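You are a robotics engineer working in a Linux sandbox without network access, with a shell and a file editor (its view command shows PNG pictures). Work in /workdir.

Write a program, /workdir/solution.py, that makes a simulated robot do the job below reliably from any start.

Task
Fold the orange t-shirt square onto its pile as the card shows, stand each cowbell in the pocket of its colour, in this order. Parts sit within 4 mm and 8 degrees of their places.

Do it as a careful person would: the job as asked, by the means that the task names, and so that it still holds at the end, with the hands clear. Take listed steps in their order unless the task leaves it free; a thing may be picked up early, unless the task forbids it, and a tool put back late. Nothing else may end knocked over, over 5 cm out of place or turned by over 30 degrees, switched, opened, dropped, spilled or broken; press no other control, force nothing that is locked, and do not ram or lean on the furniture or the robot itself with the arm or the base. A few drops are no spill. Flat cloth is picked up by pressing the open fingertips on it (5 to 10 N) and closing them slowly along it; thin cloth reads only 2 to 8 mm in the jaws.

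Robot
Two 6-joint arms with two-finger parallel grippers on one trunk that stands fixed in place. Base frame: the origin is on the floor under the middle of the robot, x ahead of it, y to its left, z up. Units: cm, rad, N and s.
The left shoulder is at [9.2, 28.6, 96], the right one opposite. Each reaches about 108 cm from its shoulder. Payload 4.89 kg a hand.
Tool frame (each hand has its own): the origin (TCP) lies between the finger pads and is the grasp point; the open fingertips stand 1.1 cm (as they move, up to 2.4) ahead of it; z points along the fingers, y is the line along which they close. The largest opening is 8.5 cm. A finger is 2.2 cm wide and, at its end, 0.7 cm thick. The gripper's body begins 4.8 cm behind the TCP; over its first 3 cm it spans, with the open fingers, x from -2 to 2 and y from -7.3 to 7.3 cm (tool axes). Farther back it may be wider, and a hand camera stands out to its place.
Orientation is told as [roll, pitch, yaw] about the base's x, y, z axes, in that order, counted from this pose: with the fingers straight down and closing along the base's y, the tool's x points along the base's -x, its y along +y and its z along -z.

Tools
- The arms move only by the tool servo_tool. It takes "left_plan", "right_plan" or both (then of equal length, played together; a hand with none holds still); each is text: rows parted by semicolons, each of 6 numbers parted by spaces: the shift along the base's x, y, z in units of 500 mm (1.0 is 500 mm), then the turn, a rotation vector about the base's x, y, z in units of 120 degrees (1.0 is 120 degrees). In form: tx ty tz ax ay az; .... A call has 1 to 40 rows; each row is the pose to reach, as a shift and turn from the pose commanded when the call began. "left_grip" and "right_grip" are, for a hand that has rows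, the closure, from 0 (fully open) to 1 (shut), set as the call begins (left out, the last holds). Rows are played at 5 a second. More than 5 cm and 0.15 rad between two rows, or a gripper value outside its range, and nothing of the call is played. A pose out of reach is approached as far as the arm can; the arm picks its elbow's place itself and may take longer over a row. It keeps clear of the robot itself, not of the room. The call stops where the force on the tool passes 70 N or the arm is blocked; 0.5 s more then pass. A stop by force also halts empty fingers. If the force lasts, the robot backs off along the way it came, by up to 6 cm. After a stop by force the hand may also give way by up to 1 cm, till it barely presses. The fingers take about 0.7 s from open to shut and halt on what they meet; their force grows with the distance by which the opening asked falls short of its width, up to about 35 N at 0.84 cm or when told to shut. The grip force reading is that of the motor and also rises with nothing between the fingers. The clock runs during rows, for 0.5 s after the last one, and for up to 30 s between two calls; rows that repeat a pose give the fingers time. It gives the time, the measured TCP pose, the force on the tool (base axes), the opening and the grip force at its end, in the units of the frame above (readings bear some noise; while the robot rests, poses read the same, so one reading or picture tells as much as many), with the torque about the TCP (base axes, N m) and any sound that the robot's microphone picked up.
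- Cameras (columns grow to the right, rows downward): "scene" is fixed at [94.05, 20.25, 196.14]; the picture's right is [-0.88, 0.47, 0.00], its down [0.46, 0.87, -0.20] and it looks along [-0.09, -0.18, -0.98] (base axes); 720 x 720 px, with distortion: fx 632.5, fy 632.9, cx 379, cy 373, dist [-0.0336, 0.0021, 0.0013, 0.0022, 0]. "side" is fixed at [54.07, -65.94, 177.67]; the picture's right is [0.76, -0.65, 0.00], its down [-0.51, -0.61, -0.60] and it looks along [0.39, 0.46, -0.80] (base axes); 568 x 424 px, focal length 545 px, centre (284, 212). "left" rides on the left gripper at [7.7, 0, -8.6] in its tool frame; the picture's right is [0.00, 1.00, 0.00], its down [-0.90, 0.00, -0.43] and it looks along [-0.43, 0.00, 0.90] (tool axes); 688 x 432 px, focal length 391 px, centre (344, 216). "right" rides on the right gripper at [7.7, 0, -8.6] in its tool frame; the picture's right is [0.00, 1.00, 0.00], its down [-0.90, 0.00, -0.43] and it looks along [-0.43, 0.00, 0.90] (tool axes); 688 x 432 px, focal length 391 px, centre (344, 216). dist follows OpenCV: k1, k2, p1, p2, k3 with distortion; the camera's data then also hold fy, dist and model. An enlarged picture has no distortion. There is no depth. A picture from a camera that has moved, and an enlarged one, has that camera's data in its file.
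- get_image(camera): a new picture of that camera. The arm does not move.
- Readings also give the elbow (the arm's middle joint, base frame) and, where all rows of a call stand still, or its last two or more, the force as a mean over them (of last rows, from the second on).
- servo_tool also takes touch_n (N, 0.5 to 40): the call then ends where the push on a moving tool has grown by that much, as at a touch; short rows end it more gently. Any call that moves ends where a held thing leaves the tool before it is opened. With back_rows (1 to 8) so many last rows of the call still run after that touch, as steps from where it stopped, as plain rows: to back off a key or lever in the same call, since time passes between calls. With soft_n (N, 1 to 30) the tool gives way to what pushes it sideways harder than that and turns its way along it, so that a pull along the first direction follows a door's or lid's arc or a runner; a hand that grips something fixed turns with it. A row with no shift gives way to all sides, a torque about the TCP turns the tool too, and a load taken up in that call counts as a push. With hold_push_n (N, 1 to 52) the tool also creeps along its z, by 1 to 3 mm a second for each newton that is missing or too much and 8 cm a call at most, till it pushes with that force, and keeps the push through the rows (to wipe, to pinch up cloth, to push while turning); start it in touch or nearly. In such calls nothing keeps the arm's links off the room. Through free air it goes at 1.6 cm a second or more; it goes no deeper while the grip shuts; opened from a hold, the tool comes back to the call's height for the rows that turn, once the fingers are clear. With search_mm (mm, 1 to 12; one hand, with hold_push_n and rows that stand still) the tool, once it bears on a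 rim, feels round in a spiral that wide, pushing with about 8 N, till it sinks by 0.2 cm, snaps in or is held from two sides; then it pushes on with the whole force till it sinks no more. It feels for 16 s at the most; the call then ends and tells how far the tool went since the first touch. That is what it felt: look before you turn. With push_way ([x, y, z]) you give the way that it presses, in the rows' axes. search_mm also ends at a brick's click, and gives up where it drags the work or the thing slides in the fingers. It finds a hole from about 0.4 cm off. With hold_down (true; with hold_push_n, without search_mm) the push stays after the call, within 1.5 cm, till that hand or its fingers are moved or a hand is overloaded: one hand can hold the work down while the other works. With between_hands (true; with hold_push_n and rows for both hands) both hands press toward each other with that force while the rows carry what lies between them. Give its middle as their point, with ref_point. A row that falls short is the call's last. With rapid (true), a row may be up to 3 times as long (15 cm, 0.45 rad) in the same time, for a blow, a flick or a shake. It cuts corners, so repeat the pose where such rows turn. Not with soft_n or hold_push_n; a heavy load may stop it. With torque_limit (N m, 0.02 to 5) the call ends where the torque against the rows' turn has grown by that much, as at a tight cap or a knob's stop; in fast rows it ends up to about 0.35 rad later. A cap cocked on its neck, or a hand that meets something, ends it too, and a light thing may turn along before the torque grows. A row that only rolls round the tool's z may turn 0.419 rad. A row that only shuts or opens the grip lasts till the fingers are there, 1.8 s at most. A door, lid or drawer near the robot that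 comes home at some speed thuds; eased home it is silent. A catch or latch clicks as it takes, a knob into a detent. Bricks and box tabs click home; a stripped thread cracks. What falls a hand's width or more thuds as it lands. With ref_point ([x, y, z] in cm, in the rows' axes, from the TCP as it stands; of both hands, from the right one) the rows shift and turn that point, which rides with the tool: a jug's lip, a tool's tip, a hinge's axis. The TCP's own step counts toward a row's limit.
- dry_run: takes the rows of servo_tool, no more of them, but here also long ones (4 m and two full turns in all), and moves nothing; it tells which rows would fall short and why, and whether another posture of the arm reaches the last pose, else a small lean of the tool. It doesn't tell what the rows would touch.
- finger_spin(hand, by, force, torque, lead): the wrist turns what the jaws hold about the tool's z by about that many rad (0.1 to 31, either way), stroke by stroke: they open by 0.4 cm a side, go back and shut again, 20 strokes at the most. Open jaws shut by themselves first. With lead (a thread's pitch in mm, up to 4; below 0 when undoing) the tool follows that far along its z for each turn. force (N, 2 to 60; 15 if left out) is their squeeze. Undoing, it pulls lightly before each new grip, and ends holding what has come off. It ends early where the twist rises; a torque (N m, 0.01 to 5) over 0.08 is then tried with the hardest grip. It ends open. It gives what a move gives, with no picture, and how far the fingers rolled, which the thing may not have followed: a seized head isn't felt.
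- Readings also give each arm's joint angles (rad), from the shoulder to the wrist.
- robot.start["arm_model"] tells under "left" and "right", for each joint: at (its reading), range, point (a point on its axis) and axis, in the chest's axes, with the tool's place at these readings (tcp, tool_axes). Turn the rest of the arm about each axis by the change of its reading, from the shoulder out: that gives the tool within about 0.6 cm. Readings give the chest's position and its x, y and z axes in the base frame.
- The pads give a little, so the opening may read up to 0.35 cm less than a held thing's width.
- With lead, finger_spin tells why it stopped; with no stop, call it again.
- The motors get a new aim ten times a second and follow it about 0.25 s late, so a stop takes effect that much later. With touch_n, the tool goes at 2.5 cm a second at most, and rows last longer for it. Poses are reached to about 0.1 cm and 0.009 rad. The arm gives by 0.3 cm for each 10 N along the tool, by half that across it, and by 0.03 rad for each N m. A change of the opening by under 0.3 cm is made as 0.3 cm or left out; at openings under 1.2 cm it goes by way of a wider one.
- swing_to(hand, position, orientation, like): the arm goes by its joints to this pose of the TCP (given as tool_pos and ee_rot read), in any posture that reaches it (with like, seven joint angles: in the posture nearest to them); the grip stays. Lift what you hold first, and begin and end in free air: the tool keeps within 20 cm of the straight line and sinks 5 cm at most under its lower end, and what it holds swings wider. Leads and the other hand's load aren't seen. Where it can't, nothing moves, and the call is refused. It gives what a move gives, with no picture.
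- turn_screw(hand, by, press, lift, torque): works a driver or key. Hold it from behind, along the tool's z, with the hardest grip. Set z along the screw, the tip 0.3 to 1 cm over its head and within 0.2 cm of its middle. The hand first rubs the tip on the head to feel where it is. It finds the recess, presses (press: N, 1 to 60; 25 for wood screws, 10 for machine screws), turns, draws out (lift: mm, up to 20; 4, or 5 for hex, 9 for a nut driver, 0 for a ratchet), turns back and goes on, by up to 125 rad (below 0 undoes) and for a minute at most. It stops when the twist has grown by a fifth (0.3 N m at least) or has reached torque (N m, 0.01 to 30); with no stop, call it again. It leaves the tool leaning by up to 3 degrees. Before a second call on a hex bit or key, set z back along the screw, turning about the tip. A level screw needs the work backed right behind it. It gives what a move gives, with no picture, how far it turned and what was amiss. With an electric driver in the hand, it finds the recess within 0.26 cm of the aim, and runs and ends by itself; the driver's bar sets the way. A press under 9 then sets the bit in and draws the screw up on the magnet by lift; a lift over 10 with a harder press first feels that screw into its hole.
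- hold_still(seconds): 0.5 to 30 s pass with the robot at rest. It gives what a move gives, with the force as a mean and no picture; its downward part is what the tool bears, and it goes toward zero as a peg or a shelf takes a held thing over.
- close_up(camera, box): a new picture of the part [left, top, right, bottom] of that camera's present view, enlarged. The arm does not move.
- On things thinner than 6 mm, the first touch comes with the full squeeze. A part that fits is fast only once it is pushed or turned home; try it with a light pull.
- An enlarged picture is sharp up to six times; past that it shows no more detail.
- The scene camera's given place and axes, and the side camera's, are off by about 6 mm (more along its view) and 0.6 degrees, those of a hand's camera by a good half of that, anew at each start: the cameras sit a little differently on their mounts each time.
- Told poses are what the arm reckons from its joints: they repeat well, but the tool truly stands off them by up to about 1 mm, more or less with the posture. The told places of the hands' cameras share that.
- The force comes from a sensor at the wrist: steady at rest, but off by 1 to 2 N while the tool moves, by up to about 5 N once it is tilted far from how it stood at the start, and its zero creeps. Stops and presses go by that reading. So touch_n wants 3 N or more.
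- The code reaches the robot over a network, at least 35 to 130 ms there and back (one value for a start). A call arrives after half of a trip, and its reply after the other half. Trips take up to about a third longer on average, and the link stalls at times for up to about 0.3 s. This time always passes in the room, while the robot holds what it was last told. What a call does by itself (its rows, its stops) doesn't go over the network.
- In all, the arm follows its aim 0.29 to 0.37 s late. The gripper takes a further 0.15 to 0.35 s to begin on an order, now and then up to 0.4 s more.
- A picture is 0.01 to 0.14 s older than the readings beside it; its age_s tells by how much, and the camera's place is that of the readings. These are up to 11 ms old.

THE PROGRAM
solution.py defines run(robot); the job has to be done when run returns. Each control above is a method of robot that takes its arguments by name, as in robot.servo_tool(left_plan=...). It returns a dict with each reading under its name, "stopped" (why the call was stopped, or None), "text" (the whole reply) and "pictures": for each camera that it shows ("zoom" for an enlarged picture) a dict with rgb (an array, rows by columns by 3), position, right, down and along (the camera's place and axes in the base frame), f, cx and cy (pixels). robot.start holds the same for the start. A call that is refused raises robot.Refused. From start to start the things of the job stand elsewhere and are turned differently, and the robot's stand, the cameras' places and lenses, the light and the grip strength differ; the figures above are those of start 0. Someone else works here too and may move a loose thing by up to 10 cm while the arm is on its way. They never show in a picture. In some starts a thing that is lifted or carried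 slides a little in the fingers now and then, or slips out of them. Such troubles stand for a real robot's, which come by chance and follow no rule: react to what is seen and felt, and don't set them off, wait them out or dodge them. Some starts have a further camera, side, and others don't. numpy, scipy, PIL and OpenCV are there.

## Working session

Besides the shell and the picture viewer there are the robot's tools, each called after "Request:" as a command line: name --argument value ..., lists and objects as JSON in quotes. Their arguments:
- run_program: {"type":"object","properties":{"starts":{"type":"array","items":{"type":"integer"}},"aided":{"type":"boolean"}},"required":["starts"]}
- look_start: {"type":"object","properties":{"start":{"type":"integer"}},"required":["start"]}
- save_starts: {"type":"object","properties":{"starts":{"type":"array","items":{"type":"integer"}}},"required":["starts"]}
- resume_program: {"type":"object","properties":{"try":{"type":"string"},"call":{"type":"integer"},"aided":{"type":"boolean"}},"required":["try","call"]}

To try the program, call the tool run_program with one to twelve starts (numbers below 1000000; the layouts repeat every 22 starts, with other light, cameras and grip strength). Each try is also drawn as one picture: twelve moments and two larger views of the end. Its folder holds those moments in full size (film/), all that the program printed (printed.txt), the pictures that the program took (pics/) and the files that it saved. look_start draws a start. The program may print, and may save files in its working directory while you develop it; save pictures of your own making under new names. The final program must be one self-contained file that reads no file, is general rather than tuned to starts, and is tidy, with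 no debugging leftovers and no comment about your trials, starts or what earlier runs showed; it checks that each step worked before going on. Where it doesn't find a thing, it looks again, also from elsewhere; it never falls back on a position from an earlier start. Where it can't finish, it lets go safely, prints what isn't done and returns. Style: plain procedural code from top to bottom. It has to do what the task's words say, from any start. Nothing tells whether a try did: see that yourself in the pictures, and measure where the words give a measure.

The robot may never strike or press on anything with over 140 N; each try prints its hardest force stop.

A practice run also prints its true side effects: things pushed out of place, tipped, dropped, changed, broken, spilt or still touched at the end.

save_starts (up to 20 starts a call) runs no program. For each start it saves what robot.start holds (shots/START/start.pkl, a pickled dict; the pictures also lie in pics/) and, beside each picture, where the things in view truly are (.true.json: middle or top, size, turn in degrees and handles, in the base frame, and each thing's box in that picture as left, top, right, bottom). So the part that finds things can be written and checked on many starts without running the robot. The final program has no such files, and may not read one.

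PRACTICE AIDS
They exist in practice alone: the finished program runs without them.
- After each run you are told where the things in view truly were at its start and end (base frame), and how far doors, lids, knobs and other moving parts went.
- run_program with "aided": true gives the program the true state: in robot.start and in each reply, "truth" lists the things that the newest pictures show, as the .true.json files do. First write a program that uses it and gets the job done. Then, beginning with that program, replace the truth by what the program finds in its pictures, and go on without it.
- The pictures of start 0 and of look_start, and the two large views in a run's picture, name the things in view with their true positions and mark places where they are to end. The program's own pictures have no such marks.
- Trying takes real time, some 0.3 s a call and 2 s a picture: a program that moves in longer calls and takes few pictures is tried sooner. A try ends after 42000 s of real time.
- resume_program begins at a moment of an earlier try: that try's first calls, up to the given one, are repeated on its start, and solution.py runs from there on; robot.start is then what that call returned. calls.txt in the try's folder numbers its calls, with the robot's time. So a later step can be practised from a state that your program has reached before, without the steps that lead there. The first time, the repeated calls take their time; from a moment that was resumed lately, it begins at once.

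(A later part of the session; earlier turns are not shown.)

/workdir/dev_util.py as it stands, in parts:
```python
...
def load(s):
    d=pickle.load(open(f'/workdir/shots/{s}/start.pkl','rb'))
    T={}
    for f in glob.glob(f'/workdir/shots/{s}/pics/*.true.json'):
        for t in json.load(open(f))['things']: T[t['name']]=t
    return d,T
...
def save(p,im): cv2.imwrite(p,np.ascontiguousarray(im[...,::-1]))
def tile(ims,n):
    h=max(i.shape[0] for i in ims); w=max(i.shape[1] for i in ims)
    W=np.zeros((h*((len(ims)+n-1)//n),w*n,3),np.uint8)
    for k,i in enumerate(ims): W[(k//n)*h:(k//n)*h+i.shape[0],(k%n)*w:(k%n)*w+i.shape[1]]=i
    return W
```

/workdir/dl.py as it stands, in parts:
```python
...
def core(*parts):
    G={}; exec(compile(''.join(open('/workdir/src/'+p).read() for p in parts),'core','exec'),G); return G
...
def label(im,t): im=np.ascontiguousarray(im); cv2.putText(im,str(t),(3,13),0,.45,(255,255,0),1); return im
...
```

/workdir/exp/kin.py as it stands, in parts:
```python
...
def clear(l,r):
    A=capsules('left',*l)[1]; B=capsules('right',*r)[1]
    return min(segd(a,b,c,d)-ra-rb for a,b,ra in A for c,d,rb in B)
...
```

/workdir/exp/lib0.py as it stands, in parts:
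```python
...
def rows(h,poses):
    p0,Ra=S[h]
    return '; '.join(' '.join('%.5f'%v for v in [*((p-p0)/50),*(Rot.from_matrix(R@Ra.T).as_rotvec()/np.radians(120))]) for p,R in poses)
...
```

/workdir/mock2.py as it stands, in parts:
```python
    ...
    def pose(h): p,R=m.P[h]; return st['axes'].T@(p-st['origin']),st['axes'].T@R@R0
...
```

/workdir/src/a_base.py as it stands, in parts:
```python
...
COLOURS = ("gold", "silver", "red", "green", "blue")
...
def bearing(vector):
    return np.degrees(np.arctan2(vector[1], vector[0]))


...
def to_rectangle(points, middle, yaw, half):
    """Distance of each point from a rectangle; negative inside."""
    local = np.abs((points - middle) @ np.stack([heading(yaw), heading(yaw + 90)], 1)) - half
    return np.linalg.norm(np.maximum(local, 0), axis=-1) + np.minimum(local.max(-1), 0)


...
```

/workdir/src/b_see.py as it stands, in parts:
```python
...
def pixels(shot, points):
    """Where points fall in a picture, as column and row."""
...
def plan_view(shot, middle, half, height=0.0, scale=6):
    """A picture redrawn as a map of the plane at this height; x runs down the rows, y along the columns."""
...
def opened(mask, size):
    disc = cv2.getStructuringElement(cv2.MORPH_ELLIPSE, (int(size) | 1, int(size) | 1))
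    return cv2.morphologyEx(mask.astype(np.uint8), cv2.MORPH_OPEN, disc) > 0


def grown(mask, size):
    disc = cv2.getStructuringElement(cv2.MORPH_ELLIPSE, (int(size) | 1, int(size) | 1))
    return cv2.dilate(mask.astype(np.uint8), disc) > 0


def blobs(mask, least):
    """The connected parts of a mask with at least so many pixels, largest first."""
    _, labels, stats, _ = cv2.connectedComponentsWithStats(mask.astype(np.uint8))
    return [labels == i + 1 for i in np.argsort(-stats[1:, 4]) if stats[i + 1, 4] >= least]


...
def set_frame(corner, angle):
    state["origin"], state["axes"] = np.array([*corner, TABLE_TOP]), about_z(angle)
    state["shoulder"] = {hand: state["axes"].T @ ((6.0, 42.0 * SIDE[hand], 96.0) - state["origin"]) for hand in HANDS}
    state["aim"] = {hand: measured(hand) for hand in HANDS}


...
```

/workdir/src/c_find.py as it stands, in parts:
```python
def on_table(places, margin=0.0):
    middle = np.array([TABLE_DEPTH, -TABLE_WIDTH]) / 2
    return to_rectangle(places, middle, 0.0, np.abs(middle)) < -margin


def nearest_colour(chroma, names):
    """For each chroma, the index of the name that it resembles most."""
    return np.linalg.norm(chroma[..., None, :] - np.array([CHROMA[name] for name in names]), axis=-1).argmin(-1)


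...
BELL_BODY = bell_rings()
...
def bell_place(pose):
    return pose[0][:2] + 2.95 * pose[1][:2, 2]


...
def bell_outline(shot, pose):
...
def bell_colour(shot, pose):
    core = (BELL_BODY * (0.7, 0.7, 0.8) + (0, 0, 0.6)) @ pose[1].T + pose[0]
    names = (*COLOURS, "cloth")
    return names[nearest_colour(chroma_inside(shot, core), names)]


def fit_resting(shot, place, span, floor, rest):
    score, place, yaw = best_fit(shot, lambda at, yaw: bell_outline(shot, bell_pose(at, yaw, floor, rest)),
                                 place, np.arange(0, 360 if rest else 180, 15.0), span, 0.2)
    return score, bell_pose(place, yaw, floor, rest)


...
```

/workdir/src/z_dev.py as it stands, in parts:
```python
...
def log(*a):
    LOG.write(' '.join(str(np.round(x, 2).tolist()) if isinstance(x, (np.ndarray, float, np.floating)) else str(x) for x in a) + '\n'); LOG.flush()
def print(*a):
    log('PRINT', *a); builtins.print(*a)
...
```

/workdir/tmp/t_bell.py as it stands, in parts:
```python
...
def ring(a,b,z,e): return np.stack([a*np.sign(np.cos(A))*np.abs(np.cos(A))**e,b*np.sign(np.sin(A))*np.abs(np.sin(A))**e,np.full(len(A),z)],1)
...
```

```bash
cd /workdir; cat src/f_run.py src/z_dev.py src/x_log.py src/x_full.py src/x_bells.py; cat rows.py dl.py tmp/ds.py
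```

```text
# ---------------------------------------------------------------- the job

def folding_frame(line, mirror):
    return np.array([0.0, line, 0.0]), np.diag([1.0, mirror, 1.0])


def choose_workplace():
    """The folding frame in which the arms reach all parts of the shirt best, and the crease's distance from the edge."""
    mirror = -1 if bearing(state["axes"][0]) < -20 else 1

    def strain(line):
        frame = folding_frame(line, mirror)
        hem, neck = ((state["shoulder"][hand] - frame[0]) @ frame[1][:, :2] for hand in hands_in(frame))

        def beyond(shoulder, x, y, gain=0):
            """How far a place lies out of reach for a hand that gains so much by leaning along x."""
            return max(0.0, np.hypot(max(0, abs(x - shoulder[0]) - gain), y - shoulder[1]) - 91)

        collar = min(beyond(hem, 18, -21, 3) + beyond(neck, 4, 18, 12) + beyond(hem, 18, 18, 3),
                     1 + beyond(hem, 4, -21, 12) + beyond(neck, 18, 18, 7) + beyond(neck, 18, -21, 3))
        return beyond(neck, 27, 17, 9) + beyond(hem, 27, 21) / 2 + beyond(neck, 35, -9) / 3 + collar + abs(hem[1] + neck[1]) / 40

    def cost(line):
        """Besides the folding: the left arm's stretch to the fetched pile, and the room left for the board."""
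        berth = box(np.array([15, line - 27 + 8 * mirror]), state["pile"][1], (12, 7), 0)[:2, :2]
        stretch = np.linalg.norm(berth - state["shoulder"]["left"][:2], axis=1).max()
        return strain(line) + max(0.0, stretch - 105) + max(0.0, line + 54) / 3

    line = min(np.arange(box(*state["pile"], 0)[:, 1].max() + 28, -29, 0.5), key=cost)
    farther = min(shoulder[0] for shoulder in state["shoulder"].values())
    return folding_frame(line, mirror), np.interp(farther, (-79, -61, -59), (-1.5, 1.8, 2.6))


def fold_shirt():
    frame, front = choose_workplace()
    clear_area((table_point(frame, 14, 0)[:2] - (0, 14.5), 0.0, np.array([24, 40])))
    spread_shirt(folding_frame(frame[0][1], 1))
    lay_face_down(frame, front)
    fold_far_side(frame)
    fold_in_half(frame)
    put_on_pile(frame)


def begin(robot):
    state.clear()
    state.update(robot=robot, reply=robot.start, tint={}, mount={}, bells={}, seated=set(), astray=set())


def run(robot):
    begin(robot)
    steps = [("finding the things", first_survey), ("folding the shirt onto its pile", fold_shirt),
             ("putting the board back", put_board_back), ("standing the cowbells in their pockets", seat_bells)]
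    try:
        while steps:
            steps[0][1]()
            del steps[0]
    except (Trouble, robot.Refused) as trouble:
        print("Stopped, because %s. Not done: %s." % (trouble, "; ".join(name for name, _ in steps)))
    try:
        shut = [hand for hand in HANDS if opening(hand) < 2.5]
        if shut:
            let_go(shut)
        travel({})
    except (Trouble, robot.Refused) as trouble:
        print("The arms are not back at rest, because %s." % trouble)

# ================================================================ dev only
import os, sys, time, pickle, traceback, builtins
LOG = open('log.txt', 'a')
DEV = {'n': 0, 't0': time.time(), 'shots': [], 'truth': {}, 'img': 0}
def log(*a):
    LOG.write(' '.join(str(np.round(x, 2).tolist()) if isinstance(x, (np.ndarray, float, np.floating)) else str(x) for x in a) + '\n'); LOG.flush()
def print(*a):
    log('PRINT', *a); builtins.print(*a)
def which(): return int(os.getcwd().split('start')[-1].split('_')[0])
def callers():
    f = sys._getframe(2); out = []
    while f:
        n = f.f_code.co_name
        if n in ('run', 'run_core'): break
        if n not in ('call', 'play', 'move', 'move_through', '<genexpr>', '<dictcomp>', '<listcomp>', '<lambda>', 'take', 'take_core', 'wrapped'): out.append(n)
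        f = f.f_back
    return '<'.join(out[:3])
def note_truth(r):
    t = r.get('truth')
    if t:
        if isinstance(t, dict): t = t['things']
        DEV['last_truth'] = t
        for x in t:
            n = x['name']
            if 'folded' in n: n = 'pile%d' % (x['centre'][2] > 76)
            DEV['truth'][n] = x
def tf(p): return (state['axes'].T @ (np.array([p[0], p[1], p[2] if len(p) > 2 else 74.]) - state['origin']))
def true(name):
    t = DEV['truth'][name]; return tf(t['centre']), t.get('yaw', 0) - bearing(state['axes'][:, 0]), t.get('tilt', 0)
class Proxy:
    def __init__(s, r): s.r = r; s.start = r.start; s.Refused = r.Refused; note_truth(r.start)
    def __getattr__(s, name):
        def call(**k):
            try: r = getattr(s.r, name)(**k)
            except s.r.Refused as e:
                log('REFUSED', callers(), str(e)[:300])
                if 'push_way' not in k: raise
                del k['push_way']; r = getattr(s.r, name)(**k)
            DEV['n'] += 1; note_truth(r)
            if name in ('servo_tool', 'hold_still'):
                keep = state['reply']; state['reply'] = r
                hs = [h for h in HANDS if h + '_plan' in k] or HANDS
                extra = [l[:140] for l in r['text'].splitlines() if any(w in l for w in ('reach', 'clear', 'short', 'sound', 'body', 'heard'))]
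                log('%03d' % DEV['n'], callers(), 't=%.1f' % r['time'], 'real=%d' % (time.time() - DEV['t0']), ('STOP ' + str(r['stopped'])[:50]) if r['stopped'] else '', extra or '',
                    *['| %s %s F%s w%.2f g%.0f' % (h[0], np.round(tips_of(measured(h), min(8.5, max(0, opening(h)))), 1).tolist(), np.round(r[h + '_contact_force'], 1).tolist(), opening(h), r[h + '_finger_force']) for h in hs])
                state['reply'] = keep
            return r
        return call
take_core = take
def take(camera, *a, **k):
    shot = take_core(camera, *a, **k) if camera in HANDS else in_table_frame(state['robot'].get_image(camera=camera)['pictures'][camera], camera); DEV['shot'] = shot
    DEV['shots'].append(dict(n=DEV['n'], by=callers(), tag=DEV.get('tag'), shot={k: v for k, v in shot.items() if k != 'rgb'}, truth=dict(DEV['truth']), origin=state['origin'], axes=state['axes'],
                             tint=dict(state['tint']), mount=dict(state['mount']), reply={k: v for k, v in state['reply'].items() if k not in ('pictures', 'truth', 'text')}))
    pickle.dump(DEV['shots'], open('shots.pkl', 'wb'))
    return shot
def draw(name, view, marks=(), lines=()):
    o = view['rgb'].copy(); p0 = view['places'][0, 0]; sc = view['scale']
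    P = lambda q: (int(round((q[1] - p0[1]) * sc)), int(round((q[0] - p0[0]) * sc)))
    for L in lines:
        cv2.polylines(o, [np.array([P(q) for q in L], np.int32)], True, (0, 255, 0), 1)
    for q in marks: cv2.circle(o, P(q), 3, (255, 0, 255), -1)
    o = np.ascontiguousarray(o[::-1, ::-1]); H, W = o.shape[:2]
    for g in range(-150, 100, 5):
        u, v = W - 1 - P((g, g))[0], H - 1 - P((g, g))[1]
        cv2.line(o, (u, H - 7), (u, H), (255, 255, 255), 1); cv2.line(o, (0, v), (7, v), (255, 255, 255), 1)
        if g % 10 == 0: cv2.putText(o, str(g), (u - 10, H - 10), 0, 0.35, (255, 255, 255), 1); cv2.putText(o, str(g), (9, v + 4), 0, 0.35, (255, 255, 255), 1)
    DEV['img'] += 1; cv2.imwrite('s%02d_%s.jpg' % (DEV['img'], name), o[..., ::-1])

def wrap_log(name, show):
    f = globals()[name]
    def wrapped(*a, **k):
        r = f(*a, **k)
        try: show(r, *a, **k)
        except Exception as e: log('showfail', name, repr(e))
        return r
    globals()[name] = wrapped
def tb(c):
    try: return true(c + ' cowbell')
    except KeyError: return np.full(3, np.nan), 0, 0
wrap_log('survey', lambda r, *a: log('SURVEY board', state['board'][0], state['board'][1], *['%s%s%s' % (c[:3], np.round(bell_place(p), 1).tolist(), '' if stands(p) else ' LYING%d' % rest_of(p)) for c, p in state['bells'].items()], 'seated', len(state['seated'])))
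wrap_log('choose_workplace', lambda r: log('WORKPLACE', r[0][0][1], np.linalg.det(r[0][1]), r[1], 'pile', *state['pile'], TUNE))
wrap_log('carry_bell', lambda r, c, *a, **k: log('CARRIED', c, r, k))
wrap_log('lower_bell', lambda r, *a: log('LOWER', r))
wrap_log('pick_bell', lambda r, c, g: log('PICK', c, None if r is None else (r[0], round(lean_of(r[1][1])), r[2], np.round(bell_place(r[3]), 1).tolist())))
def show_held(r, shot, hand, exp):
    if r is None: return log('HELD none')
    c = min(COLOURS, key=lambda c: np.linalg.norm(tb(c)[0] - r[0] - 2.9 * UP)); t = tb(c); R = measured(hand)[1]
    log('HELD', c, 'fit-exp', (r[0] - exp[0]) @ R, 'swing', np.degrees(Rotation.from_matrix(R.T @ r[1] @ exp[1].T @ R).as_rotvec()[1]), 'true-exp', (t[0] - exp[0] - 2.9 * exp[1][:, 2]) @ R, 'tilt', t[2],
        'true-fit', (t[0] - r[0] - 2.9 * r[1][:, 2]) @ R, 'board true-fit', (true('prize board')[0][:2] - state['board'][0]) @ R[:2] if 'prize board' in DEV['truth'] else '')
wrap_log('held_bell', show_held)
wrap_log('check_pockets', lambda r: log('CHECK', r, sorted(state['seated'])))

def shirt_truth():
    t = DEV['truth'].get('orange t-shirt')
    return '' if t is None else str({k: np.round(tf(v) if np.ndim(v) == 1 and len(v) == 3 and k != 'size' else [tf(q) for q in v] if np.ndim(v) == 2 else v, 1).tolist() for k, v in t.items() if k not in ('name', 'box') and not isinstance(v, (str, dict))})
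def shirt_size():
    t = DEV['truth'].get('orange t-shirt')
    return '' if t is None else str(t.get('size'))
def pile_truth():
    return ' '.join('%s %s %.0f' % (n, np.round(true(n)[0], 1).tolist(), wrap(true(n)[1] + 90, 180)) for n in ('pile0', 'pile1') if n in DEV['truth'])
def keep_marks(r, grasps, widths):
    if r and DEV['shots']: DEV['shots'][-1].setdefault('marks', []).extend([(h, np.array(grasps[h][0])[:2], r[h][1], widths[h]) for h in r]); pickle.dump(DEV['shots'], open('shots.pkl', 'wb'))
wrap_log('pinch_poses', keep_marks)
wrap_log('pinch', lambda r, grasps, widths: log('PINCH', callers(), r, *['%s %s lean %.0f w%.2f' % (h[0], np.round(g[0], 1).tolist(), lean_of(state['aim'][h][1]), opening(h)) for h, g in grasps.items()]))
def keep_outline(r, *a, **k):
    DEV['shots'][-1]['outline'] = r; DEV['shots'][-1]['args'] = a[1:]; pickle.dump(DEV['shots'], open('shots.pkl', 'wb'))
wrap_log('shirt_outline', keep_outline)
wrap_log('look_at_shirt', lambda r, *a, **k: log('SHIRT', callers(), 'x', r[:, 0].min(), r[:, 0].max(), 'y', r[:, 1].min(), r[:, 1].max(), 'area', cv2.contourArea(r.astype(np.float32)), 'rect', *rectangle_of(r), 'TRUE', shirt_size()))
wrap_log('find_pile', lambda r, *a: log('PILE', *state['pile'], pile_truth()))
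wrap_log('overhang', lambda r: log('OVERHANG', r, pile_truth(), shirt_truth()))
wrap_log('fetch_pile', lambda r, goal: log('FETCHED', goal, *state['pile'], pile_truth()))
wrap_log('push_pile_back', lambda r, goal: log('PUSHED', goal, *state['pile'], pile_truth(), shirt_truth()))
wrap_log('stack_outline', lambda r: log('STACK', *rectangle_of(r, state['pile'][1]), pile_truth()))
wrap_log('examine_bell', lambda r, c, p: log('EXAMINED', c, bell_place(r), 'rest', rest_of(r), 'floor', floor_of(r), 'true', *tb(c)))
wrap_log('free_bell', lambda r, c, *a: log('FREE', c, r))
wrap_log('see_packet', lambda r, *a: log('PACKET', *state['packet']))
wrap_log('pile_berth', lambda r, *a: log('BERTH', r))
wrap_log('choose_grips', lambda r, *a: 'lift_onto_pile' in [f.name for f in traceback.extract_stack()] and log('GRIPS', r[0], *['%s %s lean %d cam %d' % (h[0], np.round(p, 1).tolist(), lean_of(t) * -np.sign(t[1, 2]) * SIDE[h], bearing(t[:, 0])) for h, (p, t) in r[1].items()]))
wrap_log('tension', lambda r: log('TENSION', r))
wrap_log('drag_bell', lambda r, c: log('DRAGBELL', c, r))
wrap_log('set_aside', lambda r, c, *a: log('ASIDE', c, r))

VAR = {1650: {'pat': 6}, 1652: {'pat': 12}, 1657: {'pat': 6}, 1660: {'pat': 12}, 1662: {'over': 2.5}, 1651: {'flap': 0.4}, 1658: {'collar': -1.0}}
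def peek(place, yaw, hand=None, distance=36, slant=58):
    DEV['tag'] = 'peek'
    try: look(place, distance, slant, yaw, hand)
    except Trouble: log('peek failed')
    DEV['tag'] = None
def after(name, fn):
    f = globals()[name]
    def wrapped(*a): r = f(*a); fn(r, *a); return r
    globals()[name] = wrapped
def snap(*cams):
    DEV['tag'] = 'snap'
    for c in cams:
        if c in state['robot'].start['pictures']: take(c)
    DEV['tag'] = None
def in_(name): return name in [f.name for f in traceback.extract_stack()]
def pat(r):
    if not TUNE.get('pat'): return
    middle, yaw, half = state['pile']
    for k, across in enumerate((-2.4, 2.4)):
        place = middle + about_z(yaw)[:2, :2] @ (2.4 - half[0], across); turn = grip_turn(yaw)
        if k == 0: travel({'right': tips_at(place, 11, turn, OPEN)}, {'right': OPEN})
        else: move('right', [tips_at(place, 10, turn, OPEN)])
        move('right', [tips_at(place, 4.0, turn, OPEN)], step=0.5, touch_n=TUNE['pat'])
        move('right', [tips_at(place, 10, turn, OPEN)], step=2)
after('overhang', pat)
after('draw_cloth', lambda r, *a: in_('lift_onto_pile') and snap('scene', 'side'))
after('put_on_pile', lambda r, frame: peek(state['pile'][0], None, 'right', 34, 50))
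move_core = move; DEV['carries'] = 0
def move(hand, poses, **k):
    if sys._getframe(1).f_code.co_name == 'carry_bell' and k.get('hold') == 1 and in_('seat_bells') and not in_('set_aside') and TUNE.get('drops', 1):
        DEV['carries'] += 1
        if DEV['carries'] in (2, 5):
            rng = np.random.default_rng(which() + DEV['carries']); kind = (which() // 2 + DEV['carries']) % 4
            cut = poses[:max(1, len(poses) - (0, 1, 4, 4)[kind])]; last = cut[-1]
            tip = tips_of(last); lean = (0, 25, 40, 40)[kind]; toward = bearing(last[1][:, kind % 2]) + 180 * rng.integers(2)
            end = tips_at(tip[:2] + rng.normal(0, 0.5, 2), tip[2] + (0.5, 1.5, 1.5, 1.5)[kind], leaning(lean, toward) @ last[1])
            if kind and not has_room(hand, end, 4.0, obstacles(min(state['bells'], key=lambda c: np.linalg.norm(bell_place(state['bells'][c]) - poses[0][0][:2]))), 0.0): end = shifted(end, UP * 3)
            move_core(hand, cut + [shifted(last, UP * 2), end], **k); set_fingers({hand: 4.0}, 4); set_fingers({hand: 0.0}, 4); log('DROPTEST', kind, tips_of(end))
            return False
    return move_core(hand, poses, **k)
run_core = run
def run(robot):
    TUNE.update(VAR.get(which(), {}))
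    try: run_core(Proxy(robot))
    except Exception: log(traceback.format_exc())
    log('END', pile_truth(), shirt_truth())
def body():
    first_survey()
    line, front = choose_workplace()
    clear_area((np.array([14, line - 2]), 0.0, np.array([24, 27.5])))
    log('CLEARED'); take('scene')
    put_board_back()
    seat_bells()
    travel({})
def run(robot):
    robot = Proxy(robot); state.clear(); state.update(robot=robot, reply=robot.start, tint={}, mount={}, bells={}, seated=set())
    try: body()
    except Exception: log(traceback.format_exc())
"""montage of cloth stages: python3 rows.py 'runpattern' [scale] -> tmp/a.jpg"""
from dl import *
G=core('a_base.py','b_see.py','c_find.py'); g=type('g',(),G); st=G['state']
def setup2(s):
    st.clear(); st.update(origin=s['origin'],axes=s['axes'],reply=s['reply'],tint=dict(s['tint']),mount=dict(s['mount'])); g.set_frame(s['origin'][:2],g.bearing(s['axes'][:,0])); return s['shot']
def centre(sh):
    d=sh['along']+(-0.19)*sh['down']*1.0; d=sh['along']*np.cos(.148)-sh['down']*np.sin(.148); return (sh['position']-d*sh['position'][2]/d[2])[:2]
def cell(s,half=27,sc=4,h=None,mid=None):
    sh=setup2(s); a=s.get('args'); o=s.get('outline')
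    if mid is None: mid=(o.max(0)+o.min(0))/2 if o is not None else centre(sh)
    if h is None: h=a[2] if a else 4.1
    v=g.plan_view(sh,mid,half,h,sc); im=v['rgb'].copy(); p0=v['places'][0,0]
    P=lambda q:np.round((np.asarray(q)[...,1::-1]-p0[::-1])*sc).astype(np.int32)
    if o is not None and OUT: cv2.polylines(im,[P(o)],True,(0,255,0),1)
    for hand,p,R,w in s.get('marks',[]):
        y=R[:2,1]/np.linalg.norm(R[:2,1]); cv2.line(im,tuple(P(p-y*w/2).tolist()),tuple(P(p+y*w/2).tolist()),(255,0,255) if hand=='left' else (0,0,255),2)
    for n,c in (('pile0',(0,0,255)),('pile1',(0,255,255))):
        if n in s['truth'] and o is None:
            t=tru(s,n); cv2.polylines(im,[P(g.box(t[0][:2],t[1]+90,np.array([10.95,9.1]),0))],True,c,1)
    return label(im[::-1,::-1],'%d/%d %d %s'%(s['start'],s['start']%22,s['n'],s['by'].split('<')[1 if s['by'].startswith('look<') and not s['by'].startswith('look<look') else -1][:12]))
OUT='-n' not in sys.argv
if __name__=='__main__':
    A=[a for a in sys.argv[1:] if a[0]!='-']; sc=float(A[1]) if len(A)>1 else 4; only=A[2].split(',') if len(A)>2 else None; half=float(A[3]) if len(A)>3 else 27; rows={}
    for s in shots(A[0]):
        by=s['by']
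        if (only and any(w in by for w in only)) or (not only and ('outline' in s or any(w in by for w in('overhang','find_pile')) or by=='look')): rows.setdefault(s['dir'],[]).append(cell(s,half,sc))
    if only: out=tile([c for r in rows.values() for c in r],int(A[4]) if len(A)>4 else 6)
    else:
        n=max(map(len,rows.values())); out=tile([c for r in rows.values() for c in r+[r[0]*0]*(n-len(r))],n)
    save('/workdir/tmp/a.jpg',out)
import sys,glob,pickle,numpy as np,cv2,os
sys.path.insert(0,'/workdir')
from dev_util import tile,save
def core(*parts):
    G={}; exec(compile(''.join(open('/workdir/src/'+p).read() for p in parts),'core','exec'),G); return G
def shots(pat,tag=None,by=None):
    for d in sorted(glob.glob('/workdir/runs/'+pat)):
        if not os.path.exists(d+'/shots.pkl'): continue
        files=[f for f in sorted(glob.glob(d+'/pics/*.png'),key=lambda f:int(os.path.basename(f).split('_')[0])) if not os.path.basename(f).startswith('000_')]
        for i,s in enumerate(pickle.load(open(d+'/shots.pkl','rb'))):
            if tag and not (s['tag'] or '').startswith(tag): continue
            if by and by not in s['by']: continue
            f=files[i:i+1]
            if not f: continue
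            s['shot']['rgb']=cv2.imread(f[0])[...,::-1].copy(); s['dir']=d; s['start']=int(d.split('start')[-1].split('_')[0]); s['file']=f[0]
            yield s
def tru(s,name):
    t=s['truth'][name]; return s['axes'].T@(np.array(t['centre'])-s['origin']),t.get('yaw',0)-np.degrees(np.arctan2(s['axes'][1,0],s['axes'][0,0])),t.get('tilt',0)
def label(im,t): im=np.ascontiguousarray(im); cv2.putText(im,str(t),(3,13),0,.45,(255,255,0),1); return im
def setup(G,s,cal={}):
    """put the core's state to that of a saved shot; returns the shot, calibrated"""
    st=G['state']; st.clear(); h=s['shot']['camera']
    st.update(origin=s['origin'],axes=s['axes'],reply=s['reply'],tint=dict(s['tint']),mount=dict(s['mount']))
    G['set_frame'](s['origin'][:2],G['bearing'](s['axes'][:,0]))
    pic=dict(s['shot']); pic['position']=s['axes']@pic['position']+s['origin']
    for n in('right','down','along'): pic[n]=s['axes']@pic[n]
    if h!='scene' and h not in s['mount']:
        k=(s['dir'],h)
        if k not in cal:
            sv=[x for x in shots(os.path.basename(s['dir'])) if x['shot']['camera']==h]; sv=sv[-1] if s['start']%22==16 and h=='left' else sv[0]
            p2=dict(sv['shot'])
            for n in('right','down','along'): p2[n]=sv['axes']@p2[n]
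            st['reply']=sv['reply']; G['note_mount'](h,p2); G['note_tint'](sv['shot'],(30,-60),(28,58)); cal[k]=(st['mount'][h],st['tint'][h]); st['reply']=s['reply']
        st['mount'][h],st['tint'][h]=cal[k]
    return G['in_table_frame'](pic,h)
"""collects distinct survey / examine / hover shots with truth into tmp/ds.pkl (file names only)"""
from dl import *
out=[]
for pat in ('014*','015*','016*','018*','019*'):
    seen={}
    for d in sorted(glob.glob('/workdir/runs/'+pat)):
        if not os.path.exists(d+'/shots.pkl'): continue
        files=[f for f in sorted(glob.glob(d+'/pics/*.png'),key=lambda f:int(os.path.basename(f).split('_')[0])) if not os.path.basename(f).startswith('000_')]
        keys=set(); S=pickle.load(open(d+'/shots.pkl','rb'))
        for i,s in enumerate(S):
            by=s['by']; kind='examine' if 'examine' in by else 'hover' if by.startswith('pick_bell') else 'survey' if by.startswith('look<survey<') or by.startswith('look<first') or by=='look<survey' else None
            if not kind or i>=len(files) or 'prize board' not in s['truth'] or s['shot']['camera'] not in s['tint']: continue
            B={c:tru(s,c+' cowbell') for c in ('gold','silver','red','green','blue') if c+' cowbell' in s['truth']}
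            key=(kind,tuple(np.round(s['shot']['position']/4)),tuple((c,tuple(np.round(b[0]/2))) for c,b in B.items()))
            if key in keys: continue
            keys.add(key); s.update(file=files[i],kind=kind,bells=B,board=tru(s,'prize board'),start=int(d.split('start')[-1]),dir=d); out.append(s)
pickle.dump(out,open('/workdir/tmp/ds.pkl','wb'))
import collections; print(collections.Counter(s['kind'] for s in out))
```

```bash
cd /workdir; cat py.sh; cat > tmp/cand.py <<'EOF'
from dl import *
import time
from multiprocessing import Pool
G=core('a_base.py','b_see.py','c_find.py'); g=type('g',(),G); st=G['state']
def setup2(s):
    st.clear(); st.update(origin=s['origin'],axes=s['axes'],reply=s['reply'],tint=dict(s['tint']),mount=dict(s['mount'])); g.set_frame(s['origin'][:2],g.bearing(s['axes'][:,0]))
    sh=dict(s['shot']); sh.pop('edges',None); sh['rgb']=cv2.imread(s['file'])[...,::-1].copy(); return sh
def centre(sh):
    d=sh['along']*np.cos(.148)-sh['down']*np.sin(.148); return (sh['position']-d*sh['position'][2]/d[2])[:2]
DS=pickle.load(open('/workdir/tmp/ds.pkl','rb'))
def work(i):
    s=DS[i]; sh=setup2(s); b=s['board']; board=(b[0][:2],b[1]+90); out=[]
    view=g.plan_view(sh,centre(sh),(30,40),2.2,4)
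    tb=g.to_rectangle(view['places'],*board,g.BOARD_HALF)
    free=~g.grown(~view['seen'],5)&g.on_table(view['places'],-1)&(tb>0.6)
    kinds=g.nearest_colour(view['chroma'],g.CHROMA)
    for colour in g.COLOURS:
        patches=kinds==g.COLOURS.index(colour)
        if colour=='silver':
            ground=cv2.medianBlur((view['light']*40).astype(np.uint8),31)/40
            patches&=~g.grown(g.opened(~patches,3),5)
            patches&=(np.abs(view['light']-ground)>0.25)|(view['chroma'][...,0]>0.13)
        for k,patch in enumerate(g.blobs(g.grown(g.opened(patches&free,2),3),18)[:5]):
            p=view['places'][patch].mean(0)
            fits=[g.fit_resting(sh,p,1.8,0.0,r) for r in range(3)]
            out.append(dict(i=i,colour=colour,k=k,area=patch.sum()/16,p=p,fits=fits,names=[g.bell_colour(sh,f[1]) for f in fits]))
    return out
if __name__=='__main__':
    I=[i for i,s in enumerate(DS) if s['kind']=='survey' and ('/019' in s['dir'] or '/018' in s['dir'] or i%4==0)]
    print(len(I)); t=time.time()
    print(DS[I[0]]['board'], DS[I[0]]['bells'])
    with Pool(2) as P: R=P.map(work,I,8)
    pickle.dump([c for r in R for c in r],open('/workdir/tmp/cand.pkl','wb')); pickle.dump(I,open('/workdir/tmp/candI.pkl','wb')); print(time.time()-t)
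EOF
grep -m3 SURVEY runs/019_start1650/log.txt | cut -c1-200; python3 - <<'EOF'
import pickle
DS=pickle.load(open('/workdir/tmp/ds.pkl','rb'))
s=[s for s in DS if s['start']==1650][0]; print(s['board'], s['truth']['prize board'])
EOF
```

```text
#!/bin/bash
cd /workdir; PYTHONPATH=/workdir:$PYTHONPATH python3 "$@"
SURVEY board [13.85, -21.5] 11.2 gol[16.0, -47.0] blu[25.8, -3.9] red[4.3, -32.3] gre[3.3, -20.8] sil[23.8, -29.5] seated 0
SURVEY board [13.82, -21.5] 11.2 gol[24.8, -20.4] blu[25.8, -4.0] red[4.3, -32.3] gre[3.3, -20.8] sil[23.8, -29.6] seated 0
SURVEY board [13.81, -21.5] 11.2 gol[24.8, -20.4] blu[25.8, -3.9] red[3.8, -29.7] gre[3.3, -20.8] sil[23.8, -29.5] seated 0
(array([ 12.48240765, -22.2180897 ,   1.2       ]), np.float64(10.75), 0) {'name': 'prize board', 'centre': [76.4, 27.4, 75.2], 'size': [6.6, 27.0, 2.4], 'yaw': 11.0, 'tilt': 0, 'foot_top_z': [74.0, 76.4]}
```

```bash
cd /workdir; sed -i 's/board=(b\[0\]\[:2\],b\[1\]+90)/board=(b[0][:2],b[1])/' tmp/cand.py; export OMP_NUM_THREADS=1; ./py.sh tmp/cand.py
```

```text
480
(array([ 14.43488481, -15.05453455,   1.2       ]), np.float64(0.75), 0) {'gold': (array([ 10.08861757, -38.79458428,   2.9       ]), np.float64(-142.25), 0), 'silver': (array([ 26.74212807, -14.25969915,   2.9       ]), np.float64(-200.25), 0), 'red': (array([  4.81097539, -32.90251392,   2.9       ]), np.float64(107.75), 0), 'green': (array([ 24.59126484, -37.23150333,   2.9       ]), np.float64(-98.25), 0), 'blue': (array([  6.23314129, -14.87732476,   2.9       ]), np.float64(-2.25), 0)}
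257.50882053375244
```

```bash
cd /workdir; cat > tmp/cand2.py <<'EOF'
from cand import *
C=pickle.load(open('/workdir/tmp/cand.pkl','rb'))
def feats(sh,pose,colour):
    body=g.BELL_BODY@pose[1].T+pose[0]; px=g.pixels(sh,body); k=sh['f']/np.linalg.norm(pose[0]-sh['position'])
    lo=np.floor(px.min(0)-2*k).astype(int).clip(0); hi=np.ceil(px.max(0)+2*k).astype(int)
    rgb=cv2.GaussianBlur(sh['rgb'],(0,0),0.8)[lo[1]:hi[1],lo[0]:hi[0]]
    if rgb.size==0: return None
    m=np.zeros(rgb.shape[:2],np.uint8); cv2.fillConvexPoly(m,cv2.convexHull((px-lo).round().astype(np.int32)),1)
    logs=np.log(rgb+3.0); ch=logs[...,::2]-logs[...,1:2]-st['tint'][sh['camera']]; li=logs.mean(-1)
    inner=~g.grown(m==0,0.5*k); ring=g.grown(m,2.0*k)&~g.grown(m,0.6*k)
    if inner.sum()<10 or ring.sum()<10: return None
    kinds=g.nearest_colour(ch,g.CHROMA); mine=kinds==g.COLOURS.index(colour)
    table=np.linalg.norm(ch,axis=-1)<0.2
    ref=np.median(ch[inner],0); like=np.linalg.norm(ch-ref,axis=-1)<np.linalg.norm(ch,axis=-1)
    return dict(fill=mine[inner].mean(),ring=mine[ring].mean(),table=table[ring].mean(),intable=table[inner].mean(),dl=np.median(li[inner])-np.median(li[ring]),sd=li[inner].std(),cr=ref[0],cb=ref[1],like=like[ring].mean(),k=k),(lo,hi)
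if __name__=='__main__':
    last=None; rows=[]
    for c in C:
        s=DS[c['i']]
        if c['i']!=last: sh=setup2(s); last=c['i']
        r=int(np.argmax([f[0]*(1 if j==0 else .85) for j,f in enumerate(c['fits'])])); sc,pose=c['fits'][r]
        if sc<0.3: continue
        f=feats(sh,pose,c['colour'])
        if f is None: continue
        t=s['bells'].get(c['colour']); d=np.linalg.norm(g.bell_place(pose)-t[0][:2]) if t else 99
        rows.append(dict(c,r=r,sc=sc,pose=pose,d=d,tilt=t[2] if t else -1,z=t[0][2] if t else -1,name=c['names'][r],box=f[1],place=g.bell_place(pose),**{k+'_' if k=='k' else k:v for k,v in f[0].items()}))
    pickle.dump(rows,open('/workdir/tmp/cand2.pkl','wb'))
    for col in g.COLOURS:
        T=[r for r in rows if r['colour']==col and r['d']<2.0]; F=[r for r in rows if r['colour']==col and r['d']>4 and r['name']==col and r['sc']>0.36]
        print(col,len(T),len(F),'named wrong',sum(r['name']!=col for r in T))
        for k in ('sc','fill','ring','table','intable','dl','sd','cr','cb','like'):
            print('  %8s'%k,np.percentile([r[k] for r in T],[0,1,5,25,50,75,95,99,100]).round(2),np.percentile([r[k] for r in F],[0,5,25,50,75,95,100]).round(2) if F else '')
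EOF
PYTHONPATH=tmp ./py.sh tmp/cand2.py
```

```text
Traceback (most recent call last):
  File "/workdir/tmp/cand2.py", line 1, in <module>
    from cand import *
  File "/workdir/tmp/cand.py", line 1, in <module>
    from dl import *
  File "/workdir/dl.py", line 1, in <module>
    import sys,glob,pickle,numpy as np,cv2,os
ModuleNotFoundError: No module named 'cv2'
```

```bash
cd /workdir; ./py.sh tmp/cand2.py
```

```text
gold 182 27 named wrong 0
        sc [0.38 0.55 0.61 0.66 0.7  0.73 0.75 0.76 0.76] [0.36 0.4  0.41 0.42 0.43 0.44 0.45]
      fill [0.27 0.46 0.55 0.66 0.74 0.81 0.97 1.   1.  ] [0.19 0.2  0.24 0.28 0.31 0.34 0.37]
      ring [0.   0.   0.   0.   0.   0.   0.03 0.17 0.2 ] [0.   0.   0.   0.   0.01 0.08 0.1 ]
     table [0.29 0.3  0.65 0.96 1.   1.   1.   1.   1.  ] [0.16 0.26 0.47 0.48 0.5  0.51 0.51]
   intable [0.   0.   0.   0.   0.   0.01 0.03 0.06 0.12] [0.   0.   0.06 0.06 0.08 0.1  0.12]
        dl [-1.1  -1.09 -1.02 -0.83 -0.73 -0.43 -0.01  0.03  0.08] [0.   0.01 0.01 0.02 0.03 0.09 0.1 ]
        sd [0.18 0.2  0.26 0.36 0.42 0.5  0.61 0.85 0.89] [0.05 0.06 0.07 0.08 0.08 0.37 0.41]
        cr [0.28 0.29 0.3  0.33 0.36 0.4  0.48 0.62 0.66] [0.58 0.58 0.58 0.58 0.59 0.62 0.62]
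        cb [-1.83 -1.79 -1.42 -1.25 -1.15 -1.09 -0.98 -0.85 -0.67] [-0.92 -0.91 -0.87 -0.86 -0.86 -0.85 -0.84]
      like [0.   0.   0.   0.   0.   0.   0.23 0.31 0.32] [0.28 0.3  0.43 0.46 0.47 0.47 0.49]
silver 231 66 named wrong 0
        sc [0.31 0.39 0.43 0.48 0.51 0.55 0.59 0.61 0.65] [0.36 0.36 0.38 0.39 0.41 0.53 0.54]
      fill [0.87 0.92 0.97 1.   1.   1.   1.   1.   1.  ] [0.52 0.62 0.75 0.93 0.98 1.   1.  ]
      ring [0.57 0.61 0.69 1.   1.   1.   1.   1.   1.  ] [0.   0.   0.3  0.43 0.69 1.   1.  ]
     table [0.49 0.53 0.63 1.   1.   1.   1.   1.   1.  ] [0.   0.   0.   0.05 0.36 0.53 0.59]
   intable [0.17 0.25 0.36 0.62 0.74 0.83 0.94 0.97 1.  ] [0.   0.   0.   0.   0.21 0.96 1.  ]
        dl [-0.48 -0.47 -0.42 -0.31 -0.2  -0.07  0.51  0.67  0.78] [-0.71 -0.29 -0.25  0.04  0.5   0.66  0.73]
        sd [0.22 0.28 0.29 0.33 0.41 0.48 0.55 0.58 0.59] [0.04 0.05 0.09 0.19 0.39 0.61 0.67]
        cr [-0.03 -0.01  0.01  0.05  0.11  0.15  0.19  0.19  0.2 ] [-0.01  0.01  0.21  0.3   0.31  0.38  0.46]
        cb [-0.13 -0.12 -0.11 -0.06 -0.03 -0.01  0.01  0.02  0.05] [-0.36 -0.33 -0.21 -0.05 -0.01  0.09  0.1 ]
      like [0.   0.   0.   0.   0.01 0.18 0.45 0.7  0.88] [0.4  0.61 0.77 0.92 1.   1.   1.  ]
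red 257 0 named wrong 0
        sc [0.31 0.38 0.56 0.62 0.66 0.7  0.74 0.76 0.78] 
      fill [0.42 0.47 0.6  0.91 0.94 0.96 1.   1.   1.  ] 
      ring [0.   0.   0.   0.   0.   0.   0.04 0.06 0.25] 
     table [0.54 0.68 0.82 0.93 0.98 1.   1.   1.   1.  ] 
   intable [0.   0.   0.   0.   0.   0.   0.   0.17 0.2 ] 
        dl [-1.03 -0.98 -0.85 -0.61 -0.5  -0.36 -0.06  0.04  0.13] 
        sd [0.12 0.12 0.15 0.25 0.3  0.33 0.44 0.52 0.55] 
        cr [0.76 0.85 1.01 1.28 1.39 1.48 1.59 1.67 1.7 ] 
        cb [-0.3  -0.29 -0.28 -0.23 -0.21 -0.19 -0.17 -0.15 -0.14] 
      like [0.   0.   0.   0.   0.   0.01 0.06 0.18 0.26] 
green 288 0 named wrong 0
        sc [0.42 0.47 0.51 0.57 0.59 0.6  0.64 0.65 0.66] 
      fill [0.69 0.8  0.93 0.97 0.98 0.99 1.   1.   1.  ] 
      ring [0.   0.   0.   0.   0.   0.   0.05 0.07 0.08] 
     table [0.4  0.4  0.6  0.89 0.99 1.   1.   1.   1.  ] 
   intable [0.   0.   0.   0.   0.   0.   0.   0.03 0.08] 
        dl [-0.94 -0.81 -0.71 -0.49 -0.39 -0.31 -0.05  0.12  0.18] 
        sd [0.1  0.11 0.11 0.15 0.22 0.28 0.37 0.56 0.61] 
        cr [-0.86 -0.84 -0.81 -0.71 -0.63 -0.52 -0.41 -0.35 -0.29] 
        cb [-0.8  -0.79 -0.78 -0.74 -0.69 -0.66 -0.59 -0.53 -0.47] 
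      like [0.   0.   0.   0.   0.   0.   0.06 0.09 0.16] 
blue 294 2 named wrong 0
        sc [0.5  0.51 0.54 0.58 0.6  0.62 0.65 0.69 0.71] [0.4  0.4  0.4  0.4  0.4  0.41 0.41]
      fill [0.67 0.7  0.81 0.99 1.   1.   1.   1.   1.  ] [0.96 0.96 0.96 0.96 0.96 0.96 0.96]
      ring [0.   0.   0.   0.   0.   0.   0.06 0.09 0.12] [0.28 0.28 0.28 0.29 0.29 0.29 0.29]
     table [0.51 0.56 0.61 0.89 0.99 1.   1.   1.   1.  ] [0.62 0.62 0.62 0.63 0.63 0.63 0.63]
   intable [0.   0.   0.   0.   0.   0.   0.07 0.13 0.23] [0.04 0.04 0.04 0.04 0.04 0.04 0.04]
        dl [-0.73 -0.61 -0.55 -0.44 -0.32 -0.25 -0.05  0.12  0.31] [-0.72 -0.72 -0.72 -0.71 -0.71 -0.71 -0.71]
        sd [0.11 0.12 0.13 0.2  0.26 0.31 0.4  0.44 0.48] [0.38 0.38 0.38 0.38 0.38 0.38 0.38]
        cr [-0.63 -0.62 -0.59 -0.52 -0.48 -0.38 -0.18 -0.05 -0.04] [-0.48 -0.48 -0.47 -0.46 -0.46 -0.45 -0.45]
        cb [0.3  0.31 0.36 0.49 0.51 0.53 0.55 0.56 0.57] [0.54 0.54 0.54 0.54 0.54 0.54 0.54]
      like [0.   0.   0.   0.   0.   0.   0.01 0.05 0.09] [0.26 0.26 0.26 0.27 0.27 0.27 0.27]
```

```bash
cd /workdir; cat > tmp/cand3.py <<'EOF'
from cand import *
rows=pickle.load(open('/workdir/tmp/cand2.pkl','rb')); I=pickle.load(open('/workdir/tmp/candI.pkl','rb'))
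ok=lambda r:r['sc']>0.36 and r['name']==r['colour'] and r['fill']>0.4 and (r['colour']!='silver' or r['table']>0.4 and r['sd']>0.2)
def crop(s,p,txt,pose=None):
    sh=setup2(s); c=g.pixels(sh,np.array([*p[:2],2.0])); k=sh['f']/np.linalg.norm(np.array([*p[:2],2])-sh['position']); im=sh['rgb'].copy()
    z=160/(14*k); M=np.array([[z,0,80-z*c[0]],[0,z,80-z*c[1]]]); im=cv2.warpAffine(im,M,(160,160))
    if pose is not None:
        for a,b in g.pixels(sh,g.bell_outline(sh,pose))[::2]: cv2.circle(im,tuple((M@[*a,1]).round().astype(int).tolist()),0,(255,0,255),1)
    return label(im,txt)
cells=[]
for r in rows:
    if ok(r) and r['d']>2.0: cells.append(crop(DS[r['i']],r['place'],'F%d %s %.2f d%.0f'%(DS[r['i']]['start'],r['colour'][:2],r['sc'],r['d']),r['pose']))
print(len(cells),'false'); miss=0; seen=set()
for i in I:
    s=DS[i]; sh=s['shot']
    for c,t in s['bells'].items():
        if any(r['i']==i and r['colour']==c and ok(r) and r['d']<=2.0 for r in rows): continue
        u=g.pixels(sh,t[0]); inb=g.to_rectangle(t[0][:2],s['board'][0][:2],s['board'][1],g.BOARD_HALF)
        if t[2]==0 and inb<0 or t[0][2]<0: continue
        if not(30<u[0]<658 and 30<u[1]<(245 if abs(u[0]-344)>95 else 400)): continue
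        if np.any(np.abs(t[0][:2]-centre(sh))>(28,38)): continue
        miss+=1; key=(s['start'],c,tuple(np.round(t[0])))
        if key in seen: continue
        seen.add(key); cells.append(crop(s,t[0],'M%d %s t%d z%.1f'%(s['start'],c[:2],t[2],t[0][2])))
print(miss,'missed',len(cells))
save('/workdir/tmp/a.jpg',tile(cells[:60],10))
EOF
./py.sh tmp/cand3.py
```

```text
25 false
27 missed 33
```

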